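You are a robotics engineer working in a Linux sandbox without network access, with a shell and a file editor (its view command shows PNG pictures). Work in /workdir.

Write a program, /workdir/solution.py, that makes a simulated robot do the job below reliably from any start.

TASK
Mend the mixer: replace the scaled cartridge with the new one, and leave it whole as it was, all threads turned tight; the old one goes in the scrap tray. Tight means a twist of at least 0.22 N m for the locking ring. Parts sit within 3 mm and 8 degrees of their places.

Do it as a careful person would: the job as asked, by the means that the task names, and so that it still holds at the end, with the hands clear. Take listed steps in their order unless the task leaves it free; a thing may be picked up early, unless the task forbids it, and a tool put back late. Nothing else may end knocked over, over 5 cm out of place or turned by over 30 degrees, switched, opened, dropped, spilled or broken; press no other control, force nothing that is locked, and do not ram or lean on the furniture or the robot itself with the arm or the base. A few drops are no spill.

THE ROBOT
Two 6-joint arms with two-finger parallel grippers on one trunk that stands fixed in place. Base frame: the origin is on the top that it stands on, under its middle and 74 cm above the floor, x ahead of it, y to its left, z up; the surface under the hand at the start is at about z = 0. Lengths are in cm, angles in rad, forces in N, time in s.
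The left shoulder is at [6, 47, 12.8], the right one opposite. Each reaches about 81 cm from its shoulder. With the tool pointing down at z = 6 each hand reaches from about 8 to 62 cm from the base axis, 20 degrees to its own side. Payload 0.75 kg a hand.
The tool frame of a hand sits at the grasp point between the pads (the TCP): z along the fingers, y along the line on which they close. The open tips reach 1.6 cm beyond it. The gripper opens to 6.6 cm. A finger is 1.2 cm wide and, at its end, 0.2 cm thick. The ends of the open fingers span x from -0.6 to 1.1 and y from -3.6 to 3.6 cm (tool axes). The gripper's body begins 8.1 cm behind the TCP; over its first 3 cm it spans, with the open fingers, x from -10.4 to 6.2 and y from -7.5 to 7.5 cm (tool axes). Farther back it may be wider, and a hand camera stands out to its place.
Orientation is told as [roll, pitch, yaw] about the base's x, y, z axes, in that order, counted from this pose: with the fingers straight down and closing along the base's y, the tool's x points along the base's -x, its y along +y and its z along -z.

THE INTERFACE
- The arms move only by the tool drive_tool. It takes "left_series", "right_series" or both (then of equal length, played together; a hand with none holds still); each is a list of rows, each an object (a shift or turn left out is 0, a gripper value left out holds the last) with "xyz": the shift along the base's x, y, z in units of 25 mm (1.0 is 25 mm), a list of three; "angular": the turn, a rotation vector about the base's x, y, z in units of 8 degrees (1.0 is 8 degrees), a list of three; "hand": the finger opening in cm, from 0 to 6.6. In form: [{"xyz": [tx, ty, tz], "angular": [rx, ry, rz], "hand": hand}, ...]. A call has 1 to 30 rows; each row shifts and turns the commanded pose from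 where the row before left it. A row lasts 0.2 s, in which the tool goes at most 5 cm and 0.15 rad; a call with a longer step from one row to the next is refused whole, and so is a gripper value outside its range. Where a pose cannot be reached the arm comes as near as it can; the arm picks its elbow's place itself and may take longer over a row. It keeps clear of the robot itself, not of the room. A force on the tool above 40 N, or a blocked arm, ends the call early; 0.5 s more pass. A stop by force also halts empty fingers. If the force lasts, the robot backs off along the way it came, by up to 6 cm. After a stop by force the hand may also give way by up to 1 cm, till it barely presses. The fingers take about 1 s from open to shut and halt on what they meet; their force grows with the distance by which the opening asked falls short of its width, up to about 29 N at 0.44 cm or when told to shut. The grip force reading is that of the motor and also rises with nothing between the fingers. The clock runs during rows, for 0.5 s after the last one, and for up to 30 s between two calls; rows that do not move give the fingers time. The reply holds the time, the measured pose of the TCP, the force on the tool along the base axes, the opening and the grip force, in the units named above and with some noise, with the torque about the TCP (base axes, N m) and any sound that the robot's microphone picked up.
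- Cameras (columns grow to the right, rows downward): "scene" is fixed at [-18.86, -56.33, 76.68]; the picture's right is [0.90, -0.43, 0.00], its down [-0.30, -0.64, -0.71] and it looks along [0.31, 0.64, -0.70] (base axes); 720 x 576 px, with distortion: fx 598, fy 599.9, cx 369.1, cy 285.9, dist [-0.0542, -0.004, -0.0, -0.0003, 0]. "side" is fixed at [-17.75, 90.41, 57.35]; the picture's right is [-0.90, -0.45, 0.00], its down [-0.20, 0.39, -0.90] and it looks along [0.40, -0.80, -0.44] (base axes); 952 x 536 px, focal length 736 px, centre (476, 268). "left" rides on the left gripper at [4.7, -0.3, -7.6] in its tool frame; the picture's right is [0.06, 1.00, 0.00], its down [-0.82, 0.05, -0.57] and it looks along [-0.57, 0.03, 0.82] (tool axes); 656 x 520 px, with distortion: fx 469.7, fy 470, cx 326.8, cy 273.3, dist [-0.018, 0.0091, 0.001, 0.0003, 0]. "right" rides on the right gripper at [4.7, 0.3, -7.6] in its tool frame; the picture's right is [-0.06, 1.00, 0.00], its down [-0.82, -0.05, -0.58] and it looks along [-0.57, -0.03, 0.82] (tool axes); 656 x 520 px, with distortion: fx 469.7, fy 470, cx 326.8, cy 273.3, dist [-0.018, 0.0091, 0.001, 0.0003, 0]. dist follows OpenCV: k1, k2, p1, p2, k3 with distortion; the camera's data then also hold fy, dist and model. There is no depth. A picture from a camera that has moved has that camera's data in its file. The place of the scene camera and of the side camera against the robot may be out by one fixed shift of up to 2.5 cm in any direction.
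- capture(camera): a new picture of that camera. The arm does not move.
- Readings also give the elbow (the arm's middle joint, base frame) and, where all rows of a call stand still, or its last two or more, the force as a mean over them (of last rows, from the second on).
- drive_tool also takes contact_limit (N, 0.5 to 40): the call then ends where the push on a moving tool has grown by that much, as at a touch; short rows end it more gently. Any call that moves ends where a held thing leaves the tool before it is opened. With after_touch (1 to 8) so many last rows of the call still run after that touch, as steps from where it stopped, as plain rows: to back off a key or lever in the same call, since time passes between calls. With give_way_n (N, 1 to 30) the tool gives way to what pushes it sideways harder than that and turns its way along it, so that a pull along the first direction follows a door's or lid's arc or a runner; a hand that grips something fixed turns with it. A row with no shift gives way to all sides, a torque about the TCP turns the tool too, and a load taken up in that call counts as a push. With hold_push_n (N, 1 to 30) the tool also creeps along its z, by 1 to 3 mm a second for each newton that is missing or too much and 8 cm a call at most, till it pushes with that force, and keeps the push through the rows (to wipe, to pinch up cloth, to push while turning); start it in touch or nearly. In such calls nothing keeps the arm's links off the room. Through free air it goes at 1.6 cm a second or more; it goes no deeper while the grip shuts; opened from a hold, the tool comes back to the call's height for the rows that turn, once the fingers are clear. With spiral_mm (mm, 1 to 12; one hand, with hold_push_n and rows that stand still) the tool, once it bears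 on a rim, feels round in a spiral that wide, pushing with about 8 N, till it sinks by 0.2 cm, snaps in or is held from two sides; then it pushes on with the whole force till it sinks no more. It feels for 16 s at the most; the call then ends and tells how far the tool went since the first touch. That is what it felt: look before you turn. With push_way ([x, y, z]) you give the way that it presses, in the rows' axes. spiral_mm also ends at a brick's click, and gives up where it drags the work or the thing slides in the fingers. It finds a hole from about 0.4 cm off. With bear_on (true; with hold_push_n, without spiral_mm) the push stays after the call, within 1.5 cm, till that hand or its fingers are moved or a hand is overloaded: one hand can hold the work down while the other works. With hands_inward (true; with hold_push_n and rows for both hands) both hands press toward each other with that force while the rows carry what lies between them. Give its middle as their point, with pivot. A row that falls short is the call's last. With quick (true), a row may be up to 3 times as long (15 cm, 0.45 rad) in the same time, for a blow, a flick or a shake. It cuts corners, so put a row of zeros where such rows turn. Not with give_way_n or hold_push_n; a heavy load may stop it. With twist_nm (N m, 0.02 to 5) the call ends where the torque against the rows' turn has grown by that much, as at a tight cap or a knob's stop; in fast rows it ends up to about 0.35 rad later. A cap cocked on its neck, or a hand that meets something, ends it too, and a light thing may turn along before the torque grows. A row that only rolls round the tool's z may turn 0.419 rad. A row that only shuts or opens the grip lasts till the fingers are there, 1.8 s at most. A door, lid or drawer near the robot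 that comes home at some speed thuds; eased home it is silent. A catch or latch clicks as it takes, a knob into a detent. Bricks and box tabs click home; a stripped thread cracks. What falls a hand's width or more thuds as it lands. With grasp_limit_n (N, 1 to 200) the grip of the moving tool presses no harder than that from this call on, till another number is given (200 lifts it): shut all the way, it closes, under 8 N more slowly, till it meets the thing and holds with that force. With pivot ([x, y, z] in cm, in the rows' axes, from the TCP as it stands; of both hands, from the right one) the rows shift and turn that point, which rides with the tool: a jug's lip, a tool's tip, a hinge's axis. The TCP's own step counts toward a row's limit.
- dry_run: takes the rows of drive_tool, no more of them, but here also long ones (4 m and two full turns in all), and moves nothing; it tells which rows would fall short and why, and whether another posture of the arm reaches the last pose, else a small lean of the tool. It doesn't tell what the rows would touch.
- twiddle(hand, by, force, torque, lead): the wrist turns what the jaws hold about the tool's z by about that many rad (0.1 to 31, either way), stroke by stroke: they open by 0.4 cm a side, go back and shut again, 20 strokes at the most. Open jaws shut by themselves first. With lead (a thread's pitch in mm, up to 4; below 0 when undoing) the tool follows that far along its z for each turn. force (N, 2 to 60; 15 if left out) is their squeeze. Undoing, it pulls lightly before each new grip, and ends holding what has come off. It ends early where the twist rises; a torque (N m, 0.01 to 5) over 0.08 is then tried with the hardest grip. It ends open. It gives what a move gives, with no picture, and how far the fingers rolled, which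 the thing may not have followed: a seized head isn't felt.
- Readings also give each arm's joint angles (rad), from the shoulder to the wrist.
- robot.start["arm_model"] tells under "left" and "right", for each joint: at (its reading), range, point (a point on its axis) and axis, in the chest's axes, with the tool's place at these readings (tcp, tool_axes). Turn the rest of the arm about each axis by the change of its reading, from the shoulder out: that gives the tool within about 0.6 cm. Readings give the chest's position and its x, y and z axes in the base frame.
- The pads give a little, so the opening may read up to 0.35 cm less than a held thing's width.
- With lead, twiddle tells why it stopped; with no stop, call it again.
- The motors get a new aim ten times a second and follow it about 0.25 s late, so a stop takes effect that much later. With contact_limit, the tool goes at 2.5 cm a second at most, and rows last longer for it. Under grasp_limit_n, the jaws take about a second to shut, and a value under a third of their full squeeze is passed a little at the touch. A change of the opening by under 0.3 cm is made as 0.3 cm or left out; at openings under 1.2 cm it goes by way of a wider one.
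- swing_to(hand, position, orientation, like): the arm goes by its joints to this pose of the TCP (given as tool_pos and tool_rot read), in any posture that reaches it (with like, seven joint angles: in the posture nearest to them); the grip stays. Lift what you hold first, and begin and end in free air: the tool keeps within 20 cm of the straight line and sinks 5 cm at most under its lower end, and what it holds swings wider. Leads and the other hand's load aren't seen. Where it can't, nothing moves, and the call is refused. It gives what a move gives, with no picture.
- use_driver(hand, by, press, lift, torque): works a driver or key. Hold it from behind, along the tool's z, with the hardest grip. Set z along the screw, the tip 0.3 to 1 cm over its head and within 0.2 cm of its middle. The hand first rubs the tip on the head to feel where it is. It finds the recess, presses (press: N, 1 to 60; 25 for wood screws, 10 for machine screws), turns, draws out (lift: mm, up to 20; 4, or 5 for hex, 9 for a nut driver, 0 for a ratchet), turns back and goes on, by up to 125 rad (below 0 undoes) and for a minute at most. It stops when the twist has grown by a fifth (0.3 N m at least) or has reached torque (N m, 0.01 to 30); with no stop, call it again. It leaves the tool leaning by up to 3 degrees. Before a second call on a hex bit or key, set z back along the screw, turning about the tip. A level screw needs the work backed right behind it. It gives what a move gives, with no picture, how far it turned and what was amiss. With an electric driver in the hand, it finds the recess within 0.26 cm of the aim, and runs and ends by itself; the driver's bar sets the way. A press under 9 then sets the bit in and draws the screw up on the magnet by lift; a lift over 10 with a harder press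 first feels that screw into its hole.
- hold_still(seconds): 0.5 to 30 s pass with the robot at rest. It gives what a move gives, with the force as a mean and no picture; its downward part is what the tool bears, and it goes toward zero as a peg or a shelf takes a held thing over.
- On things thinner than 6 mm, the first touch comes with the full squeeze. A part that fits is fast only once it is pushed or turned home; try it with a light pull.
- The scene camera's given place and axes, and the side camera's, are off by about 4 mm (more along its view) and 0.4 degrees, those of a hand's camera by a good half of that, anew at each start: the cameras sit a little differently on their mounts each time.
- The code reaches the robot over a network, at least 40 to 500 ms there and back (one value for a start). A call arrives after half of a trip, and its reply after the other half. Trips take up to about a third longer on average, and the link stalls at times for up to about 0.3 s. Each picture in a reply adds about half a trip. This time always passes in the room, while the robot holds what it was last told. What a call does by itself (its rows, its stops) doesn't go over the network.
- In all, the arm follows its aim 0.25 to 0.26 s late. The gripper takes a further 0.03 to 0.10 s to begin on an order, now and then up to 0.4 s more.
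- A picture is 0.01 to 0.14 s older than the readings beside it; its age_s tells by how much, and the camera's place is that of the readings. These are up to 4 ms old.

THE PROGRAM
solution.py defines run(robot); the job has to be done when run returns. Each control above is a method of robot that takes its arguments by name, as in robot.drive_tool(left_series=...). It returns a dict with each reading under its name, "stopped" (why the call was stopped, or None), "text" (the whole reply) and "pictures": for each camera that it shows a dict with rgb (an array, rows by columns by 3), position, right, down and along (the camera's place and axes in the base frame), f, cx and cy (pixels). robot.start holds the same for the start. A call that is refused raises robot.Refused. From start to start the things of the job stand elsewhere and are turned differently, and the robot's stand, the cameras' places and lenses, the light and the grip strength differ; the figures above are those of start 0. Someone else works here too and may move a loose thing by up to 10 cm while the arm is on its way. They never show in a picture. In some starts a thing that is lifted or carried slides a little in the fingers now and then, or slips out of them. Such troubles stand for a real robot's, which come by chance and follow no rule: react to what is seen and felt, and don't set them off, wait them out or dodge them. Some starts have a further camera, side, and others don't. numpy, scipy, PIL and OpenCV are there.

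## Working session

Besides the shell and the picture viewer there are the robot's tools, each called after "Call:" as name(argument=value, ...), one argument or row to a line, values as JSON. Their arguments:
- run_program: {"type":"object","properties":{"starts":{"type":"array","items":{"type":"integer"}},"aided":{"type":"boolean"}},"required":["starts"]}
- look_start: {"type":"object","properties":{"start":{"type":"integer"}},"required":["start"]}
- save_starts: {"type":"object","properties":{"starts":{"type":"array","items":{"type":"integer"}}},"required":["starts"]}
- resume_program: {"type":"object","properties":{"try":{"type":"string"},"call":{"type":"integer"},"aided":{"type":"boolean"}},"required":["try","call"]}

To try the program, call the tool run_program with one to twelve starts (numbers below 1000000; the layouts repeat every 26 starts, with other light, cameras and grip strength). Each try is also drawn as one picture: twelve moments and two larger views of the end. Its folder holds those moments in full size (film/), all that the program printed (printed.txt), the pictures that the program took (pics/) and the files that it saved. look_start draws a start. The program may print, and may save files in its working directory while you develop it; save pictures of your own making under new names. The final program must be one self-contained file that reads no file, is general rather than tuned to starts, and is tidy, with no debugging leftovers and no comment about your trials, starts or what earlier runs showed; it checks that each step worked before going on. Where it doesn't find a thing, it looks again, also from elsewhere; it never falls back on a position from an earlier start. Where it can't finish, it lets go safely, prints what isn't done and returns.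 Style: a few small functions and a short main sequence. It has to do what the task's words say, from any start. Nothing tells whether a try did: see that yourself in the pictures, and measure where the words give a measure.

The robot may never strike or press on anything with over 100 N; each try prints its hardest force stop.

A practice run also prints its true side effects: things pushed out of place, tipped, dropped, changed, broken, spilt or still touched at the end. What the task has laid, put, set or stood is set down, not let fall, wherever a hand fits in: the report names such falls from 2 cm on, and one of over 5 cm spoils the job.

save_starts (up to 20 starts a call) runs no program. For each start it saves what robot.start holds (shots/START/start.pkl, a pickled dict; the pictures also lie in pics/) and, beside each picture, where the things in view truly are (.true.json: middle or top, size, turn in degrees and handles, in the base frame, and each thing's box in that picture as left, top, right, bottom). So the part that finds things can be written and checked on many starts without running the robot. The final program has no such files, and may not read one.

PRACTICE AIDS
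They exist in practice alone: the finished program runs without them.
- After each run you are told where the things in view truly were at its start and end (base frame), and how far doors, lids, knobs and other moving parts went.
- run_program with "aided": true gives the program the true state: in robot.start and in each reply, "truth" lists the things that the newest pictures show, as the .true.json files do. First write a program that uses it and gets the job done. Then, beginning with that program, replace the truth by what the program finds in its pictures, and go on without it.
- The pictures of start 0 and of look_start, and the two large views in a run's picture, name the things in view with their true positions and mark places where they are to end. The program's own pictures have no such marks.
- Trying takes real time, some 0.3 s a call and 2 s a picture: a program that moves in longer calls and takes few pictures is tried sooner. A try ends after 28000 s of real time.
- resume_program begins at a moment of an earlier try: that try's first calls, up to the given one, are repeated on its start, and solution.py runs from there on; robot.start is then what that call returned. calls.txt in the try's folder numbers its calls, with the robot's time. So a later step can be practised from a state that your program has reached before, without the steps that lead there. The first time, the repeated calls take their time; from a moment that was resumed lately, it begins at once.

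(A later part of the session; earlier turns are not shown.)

```bash
cd /workdir && sed -n 1,420p solution.py
```

```text
"""Mends the mixer: takes it apart, swaps its cartridge and puts it together again.

Poses are 4 x 4 matrices, lengths are in cm. Once an arm is calibrated it works in the mixer's
frame: the origin is on the table under the mixer's axis, and the spout points along -x.
"""
from dataclasses import dataclass, replace
from functools import cache
from itertools import product

import cv2
import numpy as np
from numpy.linalg import inv, norm
from scipy.ndimage import (binary_closing, binary_opening, distance_transform_edt, label, map_coordinates,
                           maximum_filter1d)
from scipy.optimize import least_squares
from scipy.spatial.distance import cdist
from scipy.spatial.transform import Rotation

UP, ORIGIN, QUARTER = np.array([0, 0, 1.0]), np.zeros(3), np.pi / 2
DOWNWARD = np.diag([-1.0, 1, -1, 1])


class Trouble(Exception):
    """A step did not work, and may be tried again."""


class Failure(Exception):
    """The job cannot be finished."""


# ---------------------------------------------------------------- geometry

def pose(at=ORIGIN, turn=ORIGIN):
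    """The pose at a place, turned by a rotation vector."""
    T = np.eye(4)
    T[:3, :3], T[:3, 3] = cv2.Rodrigues(np.array(turn, float))[0], at
    return T


def frame(at, axes):
    return pose(at, Rotation.from_matrix(np.transpose(axes)).as_rotvec())


def upright(at, yaw=0.0):
    return pose(at, UP * yaw)


def tool_pose(at, yaw=0.0, lean=0.0):
    """The tool pointing down, but for a lean about the line on which the fingers close."""
    return upright(at, yaw) @ pose(turn=(0, lean, 0)) @ DOWNWARD


def raised(T, by):
    return pose(UP * by) @ T


def turned(T, by):
    return T @ pose(turn=UP * by)


def apply(T, points):
    return np.asarray(points) @ T[:3, :3].T + T[:3, 3]


def yaw_of(T):
    return np.arctan2(-T[0, 1], T[1, 1])


def bearing(way):
    return np.arctan2(way[1], way[0])


def wrapped(angle):
    return (angle + np.pi) % (2 * np.pi) - np.pi


def difference(goal, T):
    """The shift and the rotation vector that lead from T to the goal."""
    return np.r_[goal[:3, 3] - T[:3, 3], Rotation.from_matrix(goal[:3, :3] @ T[:3, :3].T).as_rotvec()]


def circle(radius, z, count):
    angle = np.linspace(0, 2 * np.pi, count, endpoint=False)
    return np.c_[radius * np.cos(angle), radius * np.sin(angle), np.full(count, z)]


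def along_circle(radius, z, gap):
    """Pairs of a point and the way in which the circle runs there."""
    points = circle(radius, z, int(6.3 * radius / gap))
    return np.stack([points, points[:, [1, 0, 2]] * [-1, 1, 0]], 1)


def along_line(start, end, gap):
    count = round(norm(end - start) / gap)
    points = start + (end - start) * (np.arange(count)[:, None] + 0.5) / count
    return np.stack([points, np.tile(end - start, (count, 1))], 1)


def grid(radius, step):
    """A square of points on the table, round the origin."""
    x, y = np.meshgrid(*[np.arange(-radius, radius + step / 2, step)] * 2)
    return np.dstack([x, y, np.zeros_like(x)])


def lattice(*ranges):
    """Points that fill a box."""
    return np.array(list(product(*(np.linspace(low, high, int((high - low) / 2.5) + 2) for low, high in ranges))))


class Shape:
    """A turned body (its radius over its height) with circular rims, attached boxes and round dots."""

    def __init__(self, profile, rims, boxes=(), dots=()):
        self.profile, self.rims, self.boxes, self.dots = np.array(profile, float), rims, np.array(boxes, float), dots
        self.radius, self.height = self.profile.max(0)
        self.middle = UP * self.height / 2

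    def radius_at(self, z):
        return np.interp(z, self.profile[:, 1], self.profile[:, 0], left=0, right=0)

    def resting(self, T):
        """The pose, turned like T, in which the body lies on the table over the origin."""
        T = pose(-apply(T, self.middle)) @ T
        return raised(T, -min(apply(T, circle(radius, z, 24))[:, 2].min() for radius, z in self.profile))

    def hides(self, points, eye):
        """Whether the body is in the way between each of these points and the eye."""
        way = eye - points
        X = points + way / norm(way, axis=1, keepdims=True) * np.geomspace(0.08, 9, 36)[:, None, None]
        inside = np.hypot(X[..., 0], X[..., 1]) < self.radius_at(X[..., 2]) - 0.02
        for low, high in self.boxes:
            inside |= ((X > low + 0.01) & (X < high - 0.01)).all(-1)
        return inside.any(0)

    @cache
    def sharp_edges(self, gap):
        """Points, so far apart, on the rims, dots and boxes, each with the way in which its edge runs."""
        edges = [along_circle(radius, z, gap) for radius, z in self.rims]
        edges += [along_circle(0.21, 0, 0.8 * gap) + [centre, ORIGIN] for centre in self.dots]
        for (low, high), corner, step in product(self.boxes, product((0, 1), repeat=3), np.eye(3)):
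            edges.append(along_line(np.where(corner, high, low), np.where(corner + step, high, low), gap))
        return np.vstack(edges)

    def contours(self, eye, gap):
        """The like on the edges where the body curves out of sight."""
        for (r0, z0), (r1, z1) in zip(self.profile, self.profile[1:]):
            graze = (r0 + (r1 - r0) / (z1 - z0) * (eye[2] - z0)) / (np.hypot(*eye[:2]) + 1e-6)
            for side in (-1, 1) if abs(graze) < 1 else ():
                turn = upright(ORIGIN, bearing(eye) + side * np.arccos(graze))
                yield along_line(*apply(turn, [(r0, 0, z0), (r1, 0, z1)]), gap)
        for below, (radius, z), above in zip(self.profile, self.profile[1:], self.profile[2:]):
            ring = along_circle(radius, z, gap)
            facing = [(z1 - z0) * (ring[:, 0, :2] @ eye[:2] / radius - radius) > (r1 - r0) * (eye[2] - z)
                      for (r0, z0), (r1, z1) in ((below, (radius, z)), ((radius, z), above))]
            yield ring[facing[0] != facing[1]]

    def outline(self, eye, gap=0.2):
        """Points on the edges that show from the eye, and the ways in which these edges run."""
        points, ways = np.vstack([self.sharp_edges(gap), *self.contours(eye, gap)]).swapaxes(0, 1)
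        shown = ~self.hides(points, eye)
        return points[shown], ways[shown] / norm(ways[shown], axis=1, keepdims=True)

    def moved(self, T, move):
        """T after a shift and a turn about the body's middle, both in its own axes."""
        return T @ pose(self.middle + move[:3], move[3:]) @ pose(-self.middle)


# ---------------------------------------------------------------- the parts

BLOCK = (6.03, 7.04, 2.75)  # half length, half width and height of the mixer's wooden foot
DOTS = np.array([[-0.8, 0.4, 2.31], [-0.8, -0.4, 2.31]])  # red and blue, on the handle
PITCH = 0.15  # of the locking ring's thread
TIGHT = 0.22  # the least twist that it needs, in N m

# Weights of a pixel's shares of red, green and blue, whose sum passes 1 where that colour shows.
RED, BRASS, BROWN, BLUE, YELLOW = np.array([[7, -7, 0], [0, 8, -8], [11, 0, -11], [-14, 0, 14], [2.5, 2.5, -5]])


@dataclass(eq=False)
class Part:
    name: str
    shape: Shape
    colour: np.ndarray
    seat: float  # height of its foot on the mixer
    mouth: float  # height of its foot where it meets what guides it
    grip: float  # height of the TCP over its foot
    width: float  # the opening that reads in a firm grip
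    pose: np.ndarray = None
    fallen: bool = False  # it slipped out, and has not been seen since
    placed: bool = False  # it was felt to go home or, as scrap, to stand in the tray
    misses: tuple = ()  # where the hand has reached for it in vain

    def __post_init__(self):
        self.pose = pose(UP * self.seat) if self.pose is None else self.pose

    @property
    def middle(self):
        return apply(self.pose, self.shape.middle)

    @property
    def mounted(self):
        return norm(self.middle[:2]) < 3 and self.middle[2] > 9

    @property
    def standing(self):
        return self.pose[2, 2] > 0.7

    @property
    def lying(self):
        return abs(self.pose[2, 2]) <= 0.7


BARREL = Shape([(1.27, 0), (1.27, 3.2), (0.88, 3.21), (0.88, 4.83), (0.83, 4.93)],
               [(1.27, 0), (1.27, 3.2), (0.88, 3.2), (0.83, 4.93)])
STEM, LUG = [(-0.38, -0.38, 4.93), (0.38, 0.38, 6.6)], [(-1.55, -0.2, 1.5), (-1.27, 0.2, 2)]
CARTRIDGE = Shape(BARREL.profile, BARREL.rims, [STEM, LUG])
LEVER = Shape([(2, 0), (2, 1.86), (1.71, 2.3)], [(2, 0), (2, 1.86), (1.71, 2.3)],
              [[(-8, -0.99, 1.58), (-1.7, 0.99, 1.97)], [(-7.87, -0.86, 1.7), (-1.67, 0.86, 2.09)],
               [(-0.45, -0.45, 0), (0.45, 0.45, 1)]], DOTS)
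DOME = Shape([(2.31, 0), (2.31, 3.15), (2.25, 3.55), (1.98, 4), (1.53, 4.42)], [(1.44, 4.42), (2.31, 0), (2.15, 0)])
COLLAR = Shape([(1.335, 0), (1.335, 0.93)], [(1.335, 0), (0.92, 0), (1.335, 0.93), (0.92, 0.93)])
NUT = Shape([(1.98, 0), (1.98, 2.68), (1.89, 2.83)], [(1.98, 0), (1.62, 0), (1.89, 2.83), (0.98, 2.83)])

HANDLE = Part("handle", LEVER, None, 15.3, 16.8, 2.2, 3.9)
SHROUD = Part("shroud", DOME, None, 10.8, 14.0, 2.8, 4.42)
LIMITER = Part("heat limiter", COLLAR, RED, 14.0, 15.15, 1.85, 2.55)
RING = Part("locking ring", NUT, BRASS, 11.2, 12.7, 2.4, 3.88)
OLD = Part("scaled cartridge", CARTRIDGE, BROWN, 10.2, 12.25, 5.15, 1.65)
NEW = Part("new cartridge", CARTRIDGE, BLUE, 10.2, 12.25, 5.15, 1.65)
PARTS = (HANDLE, SHROUD, LIMITER, RING, OLD, NEW)


# ---------------------------------------------------------------- the arms

JOINTS = [0, 1, 3, 4, 5, 6]
ROLL_RANGE = 2.85
LOWEST, HIGHEST = np.array([[-2.9, -1.7, 0.1, -1.6, 0.35, -ROLL_RANGE], [2.9, 1.15, 2.55, 1.6, 2.1, ROLL_RANGE]])
FOLD = 3.83  # of the elbow and the wrist together, beyond which the hand meets its own arm
REACH = 58.5  # from the shoulder to the wrist
WRIST = 20  # from there to the TCP
MAST = (-4, 0, 0)  # where the robot's own mast stands, at the height of the hands
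OPEN = 6.6


def rows_for(step):
    """The rows of drive_tool for a shift and a turn."""
    count = int(norm(step[3:]) / 0.145) + 1
    xyz, angular = step[:3] / 2.5 / count, np.degrees(step[3:]) / 8 / count
    return [dict(xyz=list(xyz), angular=list(angular)) for _ in range(count)]


class Arm:
    """Kinematics, calibration and plain motions of one arm."""

    def __init__(self, robot, side):
        self.robot, self.side = robot, side
        model, chest = robot.start["arm_model"][side], robot.start["chest position"]
        self.zero, points, axes = (np.array(model[key], float)[JOINTS] for key in ("at", "point", "axis"))
        self.points, self.axes = points + chest, axes / norm(axes, axis=1, keepdims=True)
        self.rest = frame(np.add(model["tcp"], chest), model["tool_axes"])
        self.error = np.zeros(15)  # of the joints, of the camera's mount, and the place of the base
        self.load = self.held = None  # the part in the fingers, and its pose in the tool's frame
        self.leaflet = np.empty((0, 3))  # points on the one tall thing that is easily knocked
        self.sounds, self.opening = "", OPEN
        self.read(robot.start)
        self.aim = self.q  # the joint angles last commanded
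        self.lens = robot.start["pictures"][side]
        self.mount = inv(self.forward(self.q)[0]) @ camera_pose(self.lens)

    def forward(self, q):
        """The tool's pose in the base frame and the Jacobian, both by the nominal model."""
        T, points, axes = np.eye(4), [], []
        for point, axis, angle in zip(self.points, self.axes, q - self.zero):
            points.append(apply(T, point))
            axes.append(T[:3, :3] @ axis)
            T = T @ pose(point, axis * angle) @ pose(-point)
        T = T @ self.rest
        return T, np.c_[np.cross(axes, T[:3, 3] - points), axes].T

    def inverse(self, goal, q):
        for _ in range(80):
            T, jacobian = self.forward(q)
            step = np.linalg.solve(jacobian, difference(goal, T))
            q = q + step * min(1, 0.2 / (abs(step[:5]).max() + 1e-12))
            if abs(step).max() < 1e-5:
                return np.r_[q[:5], wrapped(q[5])]
        raise Trouble(f"the {self.side} arm does not reach {goal[:3, 3].round()}")

    @property
    def base(self):
        return upright(np.r_[self.error[12:14], 0], self.error[14])

    @property
    def shoulder(self):
        return apply(self.base, self.points[1])

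    @property
    def tool(self):
        return self.tool_at(self.q)

    def tool_at(self, q):
        return self.base @ self.forward(q + self.error[:6])[0]

    def joints_for(self, goal):
        q = self.inverse(inv(self.base) @ goal, self.q + self.error[:6]) - self.error[:6]
        return np.r_[q[:5], wrapped(q[5])]

    def stretch(self, goal):
        """How far the wrist is from the shoulder in this pose."""
        wrist = apply(goal @ inv(self.rest), self.points[4])
        return norm(wrist - self.shoulder)

    def ceiling(self, at):
        """How high the TCP gets over this place, with the tool pointing down."""
        span = norm((at - self.shoulder)[:2])
        return self.shoulder[2] - WRIST + np.sqrt(max(REACH ** 2 - span ** 2, 0))

    def reaches(self, goal):
        try:
            q = self.joints_for(goal) if self.stretch(goal) < REACH else HIGHEST
        except Trouble:
            return False
        return ((LOWEST < q) & (q < HIGHEST)).all() and q[2] + q[4] < FOLD

    def covers(self, at):
        """Whether the hand can work freely over this place."""
        return self.ceiling(at) > 12 and norm((at - self.shoulder)[:2]) > 23

    def read(self, reply):
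        """Takes in a reply's readings, and notices a load that has slipped."""
        def get(name):
            return np.array(reply[f"{self.side}_{name}"], float)

        tool = pose(get("tool_pos"), Rotation.from_euler("xyz", get("tool_rot")).as_rotvec()) @ DOWNWARD
        self.q = self.inverse(tool, get("joint angles")[JOINTS])
        before = self.opening
        self.force, self.twist, self.opening = get("wrist_force"), get("torque")[2], float(get("gripper_width"))
        self.sounds += reply.get("heard") or ""
        self.stopped = reply["stopped"] or "out of reach" in reply["text"]
        if self.stopped:
            self.aim = self.q
        if self.load and self.opening < self.load.width - 1.2:
            part, self.load = self.load, None
            part.pose, part.fallen = upright(self.tool[:3, 3] * [1, 1, 0]), True
            self.grip(part.width + 2)  # the fingers may have shut on the mixer instead
            raise Trouble(f"the {part.name} has slipped out of the fingers")
        if self.load and self.opening < before - 0.45:
            self.held = pose(1.5 * UP) @ self.held
            raise Trouble(f"the {self.load.name} has slid down in the fingers")

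    def look(self):
        picture = self.robot.capture(camera=self.side)["pictures"][self.side]
        self.q = self.inverse(camera_pose(picture) @ inv(self.mount), self.q)
        return View(self, picture, self.q, self.opening)

    def preview(self, goal):
        """A view that only tells what would show from a pose."""
        return View(self, self.lens, self.joints_for(goal), self.opening if self.load else OPEN)

    def drive(self, *aims, step=3.0, opening=None, **options):
        """Leads the commanded pose through these joint angles, the TCP going in straight lines."""
        poses = [self.forward(self.aim)[0]]
        for aim in aims:
            start, (end, jacobian), change = poses[-1], self.forward(aim), aim - self.aim
            shift, angle = end[:3, 3] - start[:3, 3], norm(jacobian[3:] @ change)
            count = int(max(norm(shift) / step, angle / 0.12)) + 1
            for share in np.arange(1, count + 1) / count:
                poses.append(self.forward(self.aim + share * change)[0])
                poses[-1][:3, 3] = start[:3, 3] + share * shift
            self.aim = aim
        rows = [row for a, b in zip(poses, poses[1:]) for row in rows_for(difference(b, a))] or [{}]
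        if opening is not None:
            rows[0]["hand"] = opening
        for first in range(0, len(rows), 30):
            self.read(self.robot.drive_tool(**{f"{self.side}_series": rows[first:first + 30]}, **options))
            if self.stopped:
                break
        if abs(self.aim - self.q).max() > 0.15:
            self.aim = self.q

    def move(self, goal):
        """Goes to a pose, leading the command by as much as the soft joints now trail it."""
        self.drive(self.joints_for(goal) + self.aim - self.q)

    def push(self, shift):
        """Only shifts the command: that goes smoothly, and lets the hand give way to what guides it."""
        step = self.forward(self.joints_for(pose(shift) @ self.tool))[0] - self.forward(self.q)[0]
        self.drive(self.inverse(pose(step[:3, 3]) @ self.forward(self.aim)[0], self.aim))

    def steer(self, goal):
        """Corrects what is left to a goal near by."""
        error = difference(goal, self.tool)
        if norm(error[3:]) > 0.02:
            self.move(goal)
        else:
            self.push(error[:3] * [0.7, 0.7, 1])

    def leaning_over(self, T, place):
        """The joint angles, if any, with which a tool that leans like T gets to a place."""
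        T = pose(place - T[:3, 3]) @ T
        return [self.joints_for(T)] if T[2, 2] > -0.98 and self.reaches(T) else []

    def waypoint(self, place, low):
        """A place near this one that is over the things on the table, and where the hand has room to turn."""
        for centre, span in ((self.shoulder, 21), (apply(self.base, MAST), 15)):
            outward = (place - centre) * [1, 1, 0]
            place = place + outward * max(0, span / norm(outward) - 1)
        for share in np.arange(1, 0, -0.05):  # toward the mixer, while the leaflet is in the way
            at = place * [share, share, 1]
            safe = np.interp(norm(at[:2]), [11, 16], [21.5, 12.5]) if low else 24
            at[2] = min(max(at[2], safe), max(self.ceiling(at), 8))
            sweep = np.interp(self.leaflet[:, 2] - at[2], [-3.5, -2.5, 11], [0, 4.5, 12])
            if (norm((self.leaflet - at)[:, :2], axis=1) >= sweep).all():
                break
        return at

    def travel(self, goal, opening=None):
        """Goes up, across and down to the goal; a load is carried low."""
        start, end = self.tool, self.joints_for(goal)
        line = np.linspace(start[:3, 3], goal[:3, 3], int(norm((goal - start)[:2, 3]) / 3) + 2)
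```

```bash
cd /workdir && sed -n 420,900p solution.py
```

```text
        line = np.linspace(start[:3, 3], goal[:3, 3], int(norm((goal - start)[:2, 3]) / 3) + 2)
        places = [self.waypoint(place, low=self.load or len(line) < 4) for place in line]
        aims = np.array([self.joints_for(tool_pose(place)) for place in places])
        aims[:, 5] = np.linspace(self.q[5], end[5], len(aims))
        aims = np.vstack([*self.leaning_over(start, places[0]), aims, *self.leaning_over(goal, places[-1]), end])
        self.drive(*aims + self.aim - self.q, opening=opening)
        if norm((goal - self.tool)[:3, 3]) > 2.5:
            raise Trouble(f"the {self.side} arm was held up on its way")

    def settle(self, goal):
        """Steers onto a goal, but rather stays a little low: on a change of way, friction shifts the hand aside."""
        for _ in range(4):
            x, y, z = (goal - self.tool)[:3, 3]
            if self.force[2] < 11 and (np.hypot(x, y) > 0.12 or not -0.15 < z < 0.3):
                self.steer(raised(goal, -z * (0 < z < 0.3)))

    def descend(self, goal, step=1.0):
        """Steers down the vertical through the goal in short steps; tells whether the way was free."""
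        height = self.tool[2, 3] - goal[2, 3]
        for left in np.linspace(height, 0, int(abs(height) / step) + 2)[1:]:
            self.steer(raised(goal, left))
            if self.force[2] > 11:
                return False
        return True

    def lower(self, force):
        """Lowers the hand in small steps till it bears with this force, or something snaps."""
        self.sounds = ""
        for _ in range(40):
            z = self.tool[2, 3]
            self.push(-0.2 * UP)
            if "snap" in self.sounds or self.force[2] > force and self.tool[2, 3] > z - 0.1 or self.force[2] > 28:
                return

    def relieve(self):
        """Eases off till the hand hardly presses."""
        for _ in range(5):
            if self.force[2] > 4:
                self.push(UP * self.force[2] / 45)

    def grip(self, opening):
        self.drive(opening=opening)

    def swing(self, at, yaw):
        """Goes to a place in the base frame, with the tool pointing down."""
        self.read(self.robot.swing_to(hand=self.side, position=list(at), orientation=[0, 0, yaw]))
        self.aim = self.inverse(tool_pose(at, yaw), self.q)


# ---------------------------------------------------------------- seeing

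SEEN = 0.66  # the least share of a part's outline that shows in a true find
CELLS = grid(60, 0.5)


def camera_pose(picture):
    return frame(picture["position"], [picture[axis] for axis in ("right", "down", "along")])


def cell_of(points):
    """The row and the column of CELLS at these points."""
    x, y, _ = np.moveaxis(np.clip(np.rint(2 * (points - CELLS[0, 0])), 0, len(CELLS) - 1).astype(int), -1, 0)
    return y, x


def sample(image, pixels):
    """The image's values at these pixels, zero outside of it."""
    count = pixels.size // 2
    table = np.resize(pixels.astype(np.float32), (count // 256 + 1, 256, 2))
    values = cv2.remap(image, table, None, cv2.INTER_LINEAR).reshape((-1,) + image.shape[2:])
    return values[:count].reshape(pixels.shape[:-1] + image.shape[2:])


class View:
    """A picture from a hand's camera, placed by the calibration of its arm."""

    def __init__(self, arm, picture, q, opening):
        self.arm, self.q, self.opening, self.rgb = arm, q, opening, picture["rgb"]
        self.focal = np.array([picture["f"], picture.get("fy", picture["f"])])
        self.centre = np.array([picture["cx"], picture["cy"]])
        self.distortion = np.array(picture.get("dist", np.zeros(5)), float)
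        self.place()

    def place(self):
        self.tool = self.arm.tool_at(self.q)
        self.camera = self.tool @ self.arm.mount @ pose(self.arm.error[6:9], self.arm.error[9:12])
        self.eye = self.camera[:3, 3]

    def project(self, points):
        local = (points - self.eye) @ self.camera[:3, :3]
        x, y = np.clip(np.moveaxis(local[..., :2] / np.maximum(local[..., 2:], 1e-6), -1, 0), -1.1, 1.1)
        k1, k2, p1, p2, k3 = self.distortion
        r = x * x + y * y
        scale = 1 + r * (k1 + r * (k2 + r * k3)) + 2 * (p1 * y + p2 * x)
        return np.stack([x * scale + p2 * r, y * scale + p1 * r], -1) * self.focal + self.centre

    def at_height(self, pixels, z):
        flat = cv2.undistortPoints(((pixels - self.centre) / self.focal)[:, None], np.eye(3), self.distortion)
        rays = np.c_[flat[:, 0], np.ones(len(flat))] @ self.camera[:3, :3].T
        return self.eye + rays * (z - self.eye[2]) / rays[:, 2:]

    def colours(self, blur=1.0):
        return cv2.GaussianBlur(self.rgb.astype(np.float32), (0, 0), blur)

    def tint(self, colour):
        """How strongly each pixel leans to this colour."""
        image = self.colours()
        return image @ np.float32(colour) / (image.sum(2) + 30)

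    def shows(self, points):
        """Whether these points are in the picture, and behind neither the fingers nor the mixer."""
        pixels = self.project(points)
        column, row = np.moveaxis(pixels - self.centre, -1, 0)
        between_fingers = (row < -125) | (abs(column) < 21 * self.opening - 10 + 0.35 * np.maximum(0, row + 60))
        shown = between_fingers & ((pixels > 2) & (pixels < np.array(self.rgb.shape[1::-1]) - 3)).all(-1)
        low = shown & (points[..., 2] < 9)
        shown[low] = ~hidden_by_mixer(self, points[low])
        return shown & ((norm(points[..., :2], axis=-1) > 1.6) | (points[..., 2] > OLD.mouth))

    def edges(self, blur):
        """For each pixel a vector as long as its edge is strong, at twice the angle of that edge."""
        image = cv2.GaussianBlur(np.sqrt(self.rgb.astype(np.float32)), (0, 0), blur)
        gx, gy = (cv2.Sobel(image, -1, *order) * blur for order in ((1, 0), (0, 1)))
        power = (gx * gx + gy * gy).sum(2, keepdims=True)
        return np.dstack([(gy * gy - gx * gx).sum(2), -2 * (gx * gy).sum(2)]) / (power + 1) ** 0.75


def score_of(find):
    """A find is a pose, a score and perhaps the view that showed it."""
    return find[1]


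def match(view, edges, shape, T, moves, gap=0.2):
    """For each small move from T: how strong the edges along the outline are, and what share of it they support."""
    points, ways = shape.outline(apply(inv(T), view.eye), gap)
    pixels = view.project(apply(T, points))
    spacing = gap * view.focal[0] / norm(T[:3, 3] - view.eye)
    weights = 1 / np.exp(-(cdist(pixels, pixels) / (0.6 * spacing)) ** 2).sum(1)  # bits that coincide count once
    shown = weights * view.shows(apply(T, points))
    weights = shown / max(shown.sum(), 0.6 * weights.sum())
    run = view.project(apply(T, points + 0.02 * ways)) - pixels
    angle = 2 * np.arctan2(run[:, 1], run[:, 0])
    turns = Rotation.from_rotvec(moves[:, 3:]).as_matrix().transpose(0, 2, 1)
    moved = apply(T, (points - shape.middle) @ turns + shape.middle + moves[:, None, :3])
    strength = (sample(edges, view.project(moved)) * np.c_[np.cos(angle), np.sin(angle)]).sum(2)
    return strength @ weights, np.clip(strength / 1.3, 0, 1) @ weights


def refine(view, shape, T, shift=0.2, rise=0.2, tilt=0.02, turn=0.06):
    """The pose near T, by about so much, in which the shape fits the picture best, and the share of it that shows."""
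    spread = np.array([shift, shift, rise, tilt, tilt, turn if len(shape.boxes) else 0])
    if abs(T[2, 2]) < 0.5:
        spread = np.array([rise, shift, shift, turn, tilt, 5 * spread[5]])
    random, mean, scatter = np.random.default_rng(0), np.zeros(6), np.eye(6)
    for blur, rounds in ((3, 3), (2, 3), (1.2, 6)):
        edges = view.edges(blur)
        for _ in range(rounds):
            tries = random.multivariate_normal(mean, scatter, 400)
            scores, shares = match(view, edges, shape, shape.moved(T, mean * spread), (tries - mean) * spread)
            best = tries[np.argsort(scores - 0.01 * (tries ** 2).sum(1))[-40:]]
            mean, scatter = best.mean(0), 1.3 * np.cov(best.T)
    return shape.moved(T, mean * spread), shares[scores.argmax()]


def resting_poses(part, by_block):
    """The ways in which a part may stand, lie or, by the block, be propped up; a round one keeps its yaw."""
    shape, yaws = part.shape, np.arange(0, 360, 12)
    if shape is LEVER:
        ways = list(product((0, 180), (0, -40, 30) if by_block else (0,), yaws))
    else:
        ways = [(0, 90, yaw) for yaw in yaws] + [(0, 0, yaw) for yaw in yaws[:8 if shape is CARTRIDGE else 1:2]]
        ways += [(0, 180, 0)] * (shape in (DOME, NUT))
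        ways += product((0,), (35, 65) if by_block and shape is CARTRIDGE else (), yaws[::2])
    turns = Rotation.from_euler("xyz", ways, degrees=True).as_rotvec()
    return [shape.resting(upright(ORIGIN, yaw_of(part.pose)) @ pose(turn=turn)) for turn in turns]


def on_table(view, part, places):
    """The likeliest poses of a part that rests on one of these places."""
    shape, edges = part.shape, view.edges(3)
    signs = norm(edges, axis=2) > 0.8 if part.colour is None else view.tint(part.colour) > 1
    middles = places + shape.middle
    apart = sample(distance_transform_edt(~signs).astype(np.float32), view.project(middles))
    likely = view.shows(middles) & (apart < 500 / norm(middles - view.eye, axis=1))
    places, found = places[likely], []
    patches = np.round(places[:, :2] / 5) @ [1, 1000]
    for group in (places[patches == patch] for patch in np.unique(patches)):
        for rest in resting_poses(part, by_block=norm(group[0]) < 14):
            moves = np.c_[(group - group.mean(0)) @ rest[:3, :3], np.zeros_like(group)]
            scores = np.multiply(*match(view, edges, shape, pose(group.mean(0)) @ rest, moves, 0.4))
            found.append((pose(group[scores.argmax()]) @ rest, scores.max()))
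    return [T for T, _ in sorted(found, key=score_of)[-6:]]


def doubt(view, part, T):
    """How much the colours inside its outline speak against a part in this pose, from 0 to 1."""
    body = [circle(0.85 * part.shape.radius_at(z), z, 12) for z in part.shape.height * np.array([0.3, 0.45, 0.6])]
    pixels = view.project(apply(T, body))
    own = part.colour is None or (sample(view.tint(part.colour), pixels) > 1).mean() > 0.15
    foreign = [(sample(view.tint(colour), pixels) > 1.5).mean() for colour in (RED, BRASS) if colour is not part.colour]
    if not own or max(foreign) > 0.3:
        return 1
    if part is SHROUD and abs(T[2, 2]) < 0.5:  # on its side it looks like any corner, but for its sheen
        wall = [circle(1.8, z, 36) for z in np.linspace(0.5, 4, 8)]
        light = sample(view.colours().min(2), view.project(apply(T, wall))) + 5
        if light.max() < max(220, 1.9 * np.median(light)):
            wooden = np.median(sample(view.tint(BROWN), pixels)) > 1.1
            return 0.25 if wooden or np.median(abs(np.diff(np.log(light[2:6, ::3])))) < 0.06 else 0.1
    return 0


def locate(bench, view, part, near, reach):
    """The pose of a part that rests within reach of a place, and the share of its outline that shows."""
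    fits = []
    for T in on_table(view, part, bench.places_for(part, near, reach)):
        propped = 0.1 < abs(T[2, 2]) < 0.95
        fits.append(refine(view, part.shape, T, *(0.3, 0.5, 0.15, 0.12) if propped else (0.2, 0.1, 0.005, 0.12)))
    if norm(near[:2]) < 3:
        fits.append(refine(view, part.shape, pose(UP * part.seat), 0.12, 0.3))
        if score_of(fits[-1]) < SEEN:
            heights = np.arange(part.seat + 0.5, max(part.mouth, 17 * (part.shape is not CARTRIDGE)) + 0.6)
            perched = [refine(view, part.shape, pose(UP * z), 0.3, 0.5, 0.15, 0.3) for z in heights]
            fits += [(T, 0.9 * share) for T, share in perched]
    fits = [(T, share - doubt(view, part, T)) for T, share in fits if not 6 < T[2, 3] < part.seat - 0.4]
    axis = part.pose[:2, 2]  # of a lying part, whose ends may look alike
    return max(fits, key=lambda fit: fit[1] + 0.04 * fit[0][:2, 2] @ axis, default=(part.pose, 0))


def lug_pose(view, T):
    """The cartridge's pose, known but for quarter turns, if its lug shows in outline."""
    tip = np.array([(-1.46, y, z) for y in np.linspace(-0.3, 0.3, 7) for z in (1.7, 2)])
    root = tip + [0.16, 0, 0]
    for quarter in range(4):
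        guess = turned(T, quarter * QUARTER)
        eye = apply(inv(guess), view.eye)
        clear = ~BARREL.hides(root, eye) & ~BARREL.hides(root, 2 * root - eye)
        if (clear & (sample(view.tint(BLUE), view.project(apply(guess, tip))) > 1.2)).sum() > 2:
            return guess
    return None


def hidden_by_mixer(view, points):
    """Whether the mixer's body, spout or lever is in the way between each of these points and the camera."""
    x, y, z = (points[..., None, :] + (view.eye - points)[..., None, :] * np.linspace(0, 1, 60)[:, None]).T
    spout, lever = (x > -11.5) & (z > 5) & (z < 10), (x > -8.6) & (z > 15.4) & HANDLE.mounted
    return ((z < 18) & ((spout | lever) & (x < 0) & (abs(y) < 1.9) | (np.hypot(x, y) < 2.9))).any(0).T


def tray_depth(view):
    """How far each cell lies inside the scrap tray, as far as that shows."""
    yellow = sample(view.tint(YELLOW), view.project(CELLS + UP * 1.6)) > 1
    regions, count = label(binary_opening(yellow & (norm(CELLS, axis=2) > 9), np.ones((2, 2))))
    depths = [np.zeros(regions.shape)]
    for region in (np.uint8(regions == number) for number in range(1, count + 1)):
        if region.sum() > 100:
            filled = cv2.fillConvexPoly(region, cv2.convexHull(cv2.findNonZero(region)), 1)
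            depths.append(distance_transform_edt(filled, 0.5))
    return max(depths, key=np.max)


def find_dots(view, z):
    """The pixels of the handle's red and blue dot, if these show at about this height."""
    red, green, blue = np.moveaxis(view.colours(), 2, 0)
    total = red + green + blue + 30
    blobs = []
    for mask in ((red - np.maximum(green, blue)) / total > 0.17, (blue - red) / total > 0.1):
        _, _, stats, centres = cv2.connectedComponentsWithStats(mask.astype(np.uint8))
        blobs.append(list(zip(centres[1:], stats[1:, 4])))
    for hot, hot_area in blobs[0]:
        for cold, cold_area in blobs[1]:
            pair = np.array([hot, cold])
            sized = all(0.05 < area / norm(hot - cold) ** 2 < 0.6 for area in (hot_area, cold_area))
            if sized and 0.55 < norm(np.subtract(*view.at_height(pair, z))) < 1.05:
                return pair
    return None


def handle_pose(view, dots, z):
    hot, cold = view.at_height(dots, z)
    return upright((hot + cold) / 2, np.arctan2(cold[0] - hot[0], hot[1] - cold[1])) @ pose(-DOTS.mean(0))


def block_edges(view, reach):
    """Points on the wooden block's outline, the pixels where that edge shows, and its normals there."""
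    (a, b, height), along = BLOCK, np.linspace(-0.85, 0.85, 24)[:, None]
    sides = np.array([[a, 0, 0], [-a, 0, 0], [0, b, 0], [0, -b, 0]])
    points = np.vstack([side + along * sides[2 * (side[0] != 0)] + UP * height * (side @ (view.eye - side) < 0)
                        for side in sides])
    outward = np.repeat(0.1 * np.sign(sides), len(along), 0)
    pixels = view.project(points)
    normals = (view.project(points + np.cross(UP, outward)) - pixels)[:, ::-1] * [1, -1]
    normals *= np.sign(np.sum(normals * (view.project(points + outward) - pixels), 1, keepdims=True))
    normals /= norm(normals, axis=1, keepdims=True) + 1e-9
    colours = view.colours(0.8)
    hue = 400 * colours @ np.float32([0.7, 0.3, -1]) / (colours.sum(2) + 30)  # blind to shade, but coarse
    wood, offsets = hue if reach > 3 else colours @ np.float32([1, 0.3, -1.1]), np.arange(-reach, reach + 0.1, 0.25)
    lines = pixels[:, None] + normals[:, None] * offsets[:, None]
    drop = sample(wood, lines - normals[:, None]) - sample(wood, lines + normals[:, None])
    best = drop.argmax(1)
    pixels = pixels + normals * offsets[best, None]
    lit = sample(colours.mean(2), pixels[:, None] + normals[:, None] * np.arange(-6, 7, 3)[:, None]).min(1) > 35
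    good = (drop.max(1) > 8) & (abs(offsets[best]) < reach) & lit & ~hidden_by_mixer(view, points)
    return points[good], pixels[good], normals[good]


def calibrate(arm, views):
    """Fits the errors of the arm and its camera, and the place of the base, to views of the whole mixer."""
    spread = np.r_[[0.035] * 6, [0.2] * 3, [0.005] * 3, 3, 3, 0.1]
    first, points = arm.error.copy(), DOTS + UP * HANDLE.seat
    dots = [find_dots(view, points[0, 2]) for view in views]

    def misfit(error, edges):
        arm.error = error
        errors = [(error - first) / spread]
        for view, pair, edge in zip(views, dots, edges):
            view.place()
            if pair is not None:
                errors.append(1.5 * (view.project(points) - pair).ravel())
            if edge:
                errors.append(0.5 * np.sum((view.project(edge[0]) - edge[1]) * edge[2], 1))
        return np.concatenate(errors)

    for reach in (0, 30, 15, 6, 3):
        edges = [reach and block_edges(view, reach) for view in views]
        fit = least_squares(misfit, arm.error, args=(edges,), loss="soft_l1", f_scale=1.5, x_scale=spread, max_nfev=15)
        errors = misfit(fit.x, edges)
    if len(errors) < 120 or np.median(abs(errors)) > 0.7:
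        raise Failure(f"the {arm.side} camera does not see the mixer well enough to work by")


# ---------------------------------------------------------------- the bench

HAND = np.vstack([lattice((-2, 2), (-7.5, 7.5), (-10.5, -8.1)), lattice((2, 6.2), (-2, 2), (-12, -7.5)),
                  lattice((-11, -2), (-2, 2), (-13, -11)), lattice((-3.5, 3.5), (-3.5, 3.5), (-WRIST, -13))])


def gripper(opening):
    """Points in the hand's body and on its fingers, in the tool's frame."""
    edge = np.linspace((0.6, opening / 2 + 0.3, 1.6), (2.8, opening / 2 + 2.7, -5), 7)
    return np.vstack([HAND, *(edge * (x, y, 1) for x, y in product((-1, 1), repeat=2))])


def table_colours(view):
    """The logarithm of the colour that each cell shows, or nan where the view does not get there."""
    return np.where(view.shows(CELLS)[..., None], np.log(sample(view.colours(1.5), view.project(CELLS)) + 5), np.nan)


def map_table(views, base):
    """Which cells are bare, how high the fixed things stand, and points on the leaflet, from views all round."""
    colours = np.ma.masked_invalid([table_colours(view) for view in views])
    light = colours.mean(-1, keepdims=True)
    features = np.ma.concatenate([(colours - light) / 0.04, light / 0.55], -1)
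    x, y, _ = np.moveaxis(CELLS, -1, 0)
    ahead, aside, _ = np.moveaxis(apply(inv(base), CELLS), -1, 0)
    usual = np.ma.median(np.ma.median(features, 0)[(np.hypot(x, y) < 28) & (ahead > 0)], 0)
    plain = (abs(features - usual).max(-1) < 1).mean(0)
    bare = binary_opening((plain >= 0.5).filled(False), np.ones((5, 5)))
    yellow = ((colours[..., 0] - colours[..., 2]).mean(0) > 0.7).filled(False)
    block, pole = (abs(x) < BLOCK[0]) & (abs(y) < BLOCK[1]), np.hypot(ahead, aside)
    strange = ~bare & ~plain.mask & (distance_transform_edt(~block & ~yellow) > 4) & (pole > 8) & (ahead > 1)
    large = binary_closing(binary_opening(strange, np.ones((8, 8))), np.ones((13, 13)))
    depth = maximum_filter1d(distance_transform_edt(large, (9, 0.5)), 25, 0)
    leaflet = np.minimum(3 + 2 * depth, 27)  # it leans away from the robot
    mast = (abs(aside) < 3.5) & (ahead < 2), 19 - 3.5 * ahead  # the robot's own, which leans back
    things = [mast, (large, leaflet), (np.hypot(x, y) < 2.3, 17), ((x < 0) & (x > -11.5) & (abs(y) < 1.5), 10),
              (pole < 4.7, 9), (block, BLOCK[2]), (~bare, 0)]
    return bare, np.select(*zip(*things), -1), np.dstack([x, y, leaflet])[large]


def park(arm):
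    side = np.sign(arm.points[0, 1])
    arm.travel(arm.base @ tool_pose((16, 29 * side, 30), -side * 1.6))


class Bench:
    """The two arms, of which one works while the other is parked, and what stands on the table."""

    def __init__(self, robot):
        self.left, self.right = Arm(robot, "left"), Arm(robot, "right")
        self.arm = self.left
        self.bare = self.height = self.tray = None  # maps over CELLS

    def call(self, arm):
        """Makes this arm the working one."""
        if arm is not self.arm:
            park(self.arm)
            self.arm = arm
        return arm

    def arm_for(self, at, first):
        """The arm that works best at a place; the one named first, if it can."""
        if norm(at[:2]) < 8:
            return self.left
        return first if first.covers(at) else max(self.left, self.right, key=lambda arm: arm.ceiling(at))

    def owner(self, part):
        """The arm that brings a part to its place."""
        return self.arm_for(self.tray_middle, self.left) if part is OLD else self.left

    @property
    def tray_middle(self):
        return CELLS[self.tray > self.tray.max() - 0.4].mean(0)

    def places_for(self, part, near, reach):
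        """Where a part may rest, within reach of a place: on the table, the block or the empty socket."""
        places = (near * [1, 1, 0] + grid(reach, 0.25)).reshape(-1, 3)
        outside = (abs(places) - BLOCK)[:, :2].max(1)
        apart = cdist(places, [other.middle * [1, 1, 0] for other in PARTS if other is not part]).min(1)
        places[:, 2] = np.select([norm(places, axis=1) < 2.3, outside < 0], [OLD.mouth, BLOCK[2]])
        low = (self.height[cell_of(places)] < 6) | (norm(places[:, :2], axis=1) < 12)
        return places[(abs(outside) > 0.9) & (apart > 2) & low]

    def room(self, poses, points, mover=None):
        """The clearance of these points, in each of these poses, from everything but the part that is being moved."""
        height = np.maximum(self.height, np.where(self.tray > 0, 2.8, -1))
        for part in PARTS:
            if part is not mover:
                top = apply(part.pose, part.shape.outline(apply(inv(part.pose), part.middle + 40 * UP))[0])
                np.maximum.at(height, cell_of(top), top[:, 2])
        free = np.arange(36) > height[..., None]
        field = distance_transform_edt(free, (0.5, 0.5, 1)) - distance_transform_edt(~free, (0.5, 0.5, 1))
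        x, y, z = np.moveaxis((np.array([apply(T, points) for T in poses]) - CELLS[0, 0]) * [2, 2, 1], -1, 0)
        return -np.log(np.exp(-3 * map_coordinates(field, [y, x, z], order=1, mode="nearest")).sum(-1)) / 3

    def free_spot(self, part, rest, path):
        """Where a part can rest like this, with room for these tool poses: near the mixer, and in its owner's reach."""
        arm = self.arm
        cells = CELLS[::3, ::3][distance_transform_edt(self.bare, 0.5)[::3, ::3] > 4]
        cells = [cell for cell in cells if arm.covers(cell) and self.owner(part).covers(cell) and norm(cell) < 32]
        spots = np.array([upright(cell, yaw) for cell in cells for yaw in np.radians(np.arange(0, 360, 45))])
        if cells:
            bulk = [apply(T, gripper(OPEN)) for T in path] + [apply(rest, part.shape.outline(40 * UP, 1)[0])]
            at = spots[:, :3, 3]
            merit = np.minimum(self.room(spots, np.vstack(bulk), part), 2.5) + 0.1 * spots[:, 0, 0]
            merit -= 0.04 * abs(norm(at - arm.shoulder, axis=1) - 38) + 0.03 * norm(at, axis=1)
            merit -= 0.04 * np.maximum(0, -4 - at[:, 0])  # toward the table's rear edge
            for other in PARTS:
                merit -= 0.2 * np.maximum(0, 8 - norm(at - other.middle, axis=1)) * (other is not part)
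            for spot in spots[np.argsort(-merit)]:
                if all(arm.reaches(spot @ T) for T in path):
                    return spot
        raise Trouble(f"there is no free place for the {part.name}")


def lookout(arm, yaw, z):
    """A pose from which the hand's camera sees the whole mixer, or None."""
    for back in range(6, 26, 2):
        pitch = np.clip(np.arctan2(back + 4.7, z - 1.4) - 0.62, 0, 0.4)
        T = upright(UP * z, yaw) @ tool_pose((-back, 0, 0), 0, -pitch)
        if arm.stretch(T) < REACH - 1:
            return T if arm.reaches(T) else None
    return None


def views_from(arm, poses):
    views = []
    for T in poses:
        if T is not None:
            arm.move(T)
            views.append(arm.look())
    return views


def find_mixer(arm):
    """Ties the arm to the mixer's frame, roughly, by the dots on the handle."""
    z = HANDLE.seat + DOTS[0, 2]
    for *at, yaw in ((16, 22, 32, -90), (16, 14, 30, -90), (8, 16, 32, -45), (22, 18, 32, -130), (16, 30, 32, -90)):
        view, = views_from(arm, [tool_pose(at, np.radians(yaw))])
        dots = find_dots(view, z)
        if dots is not None:
            base = inv(handle_pose(view, dots, z))
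            arm.error[12:] = base[0, 3], base[1, 3], yaw_of(base)
            return view
    raise Failure("the mixer is nowhere to be seen")


def survey(bench):
    """Calibrates both arms on the mixer, maps the table, and finds the new cartridge and the tray."""
    left, right = bench.left, bench.right
    right.swing((20, -30, 34), 0)
    left.swing((20, 30, 34), 0)
```

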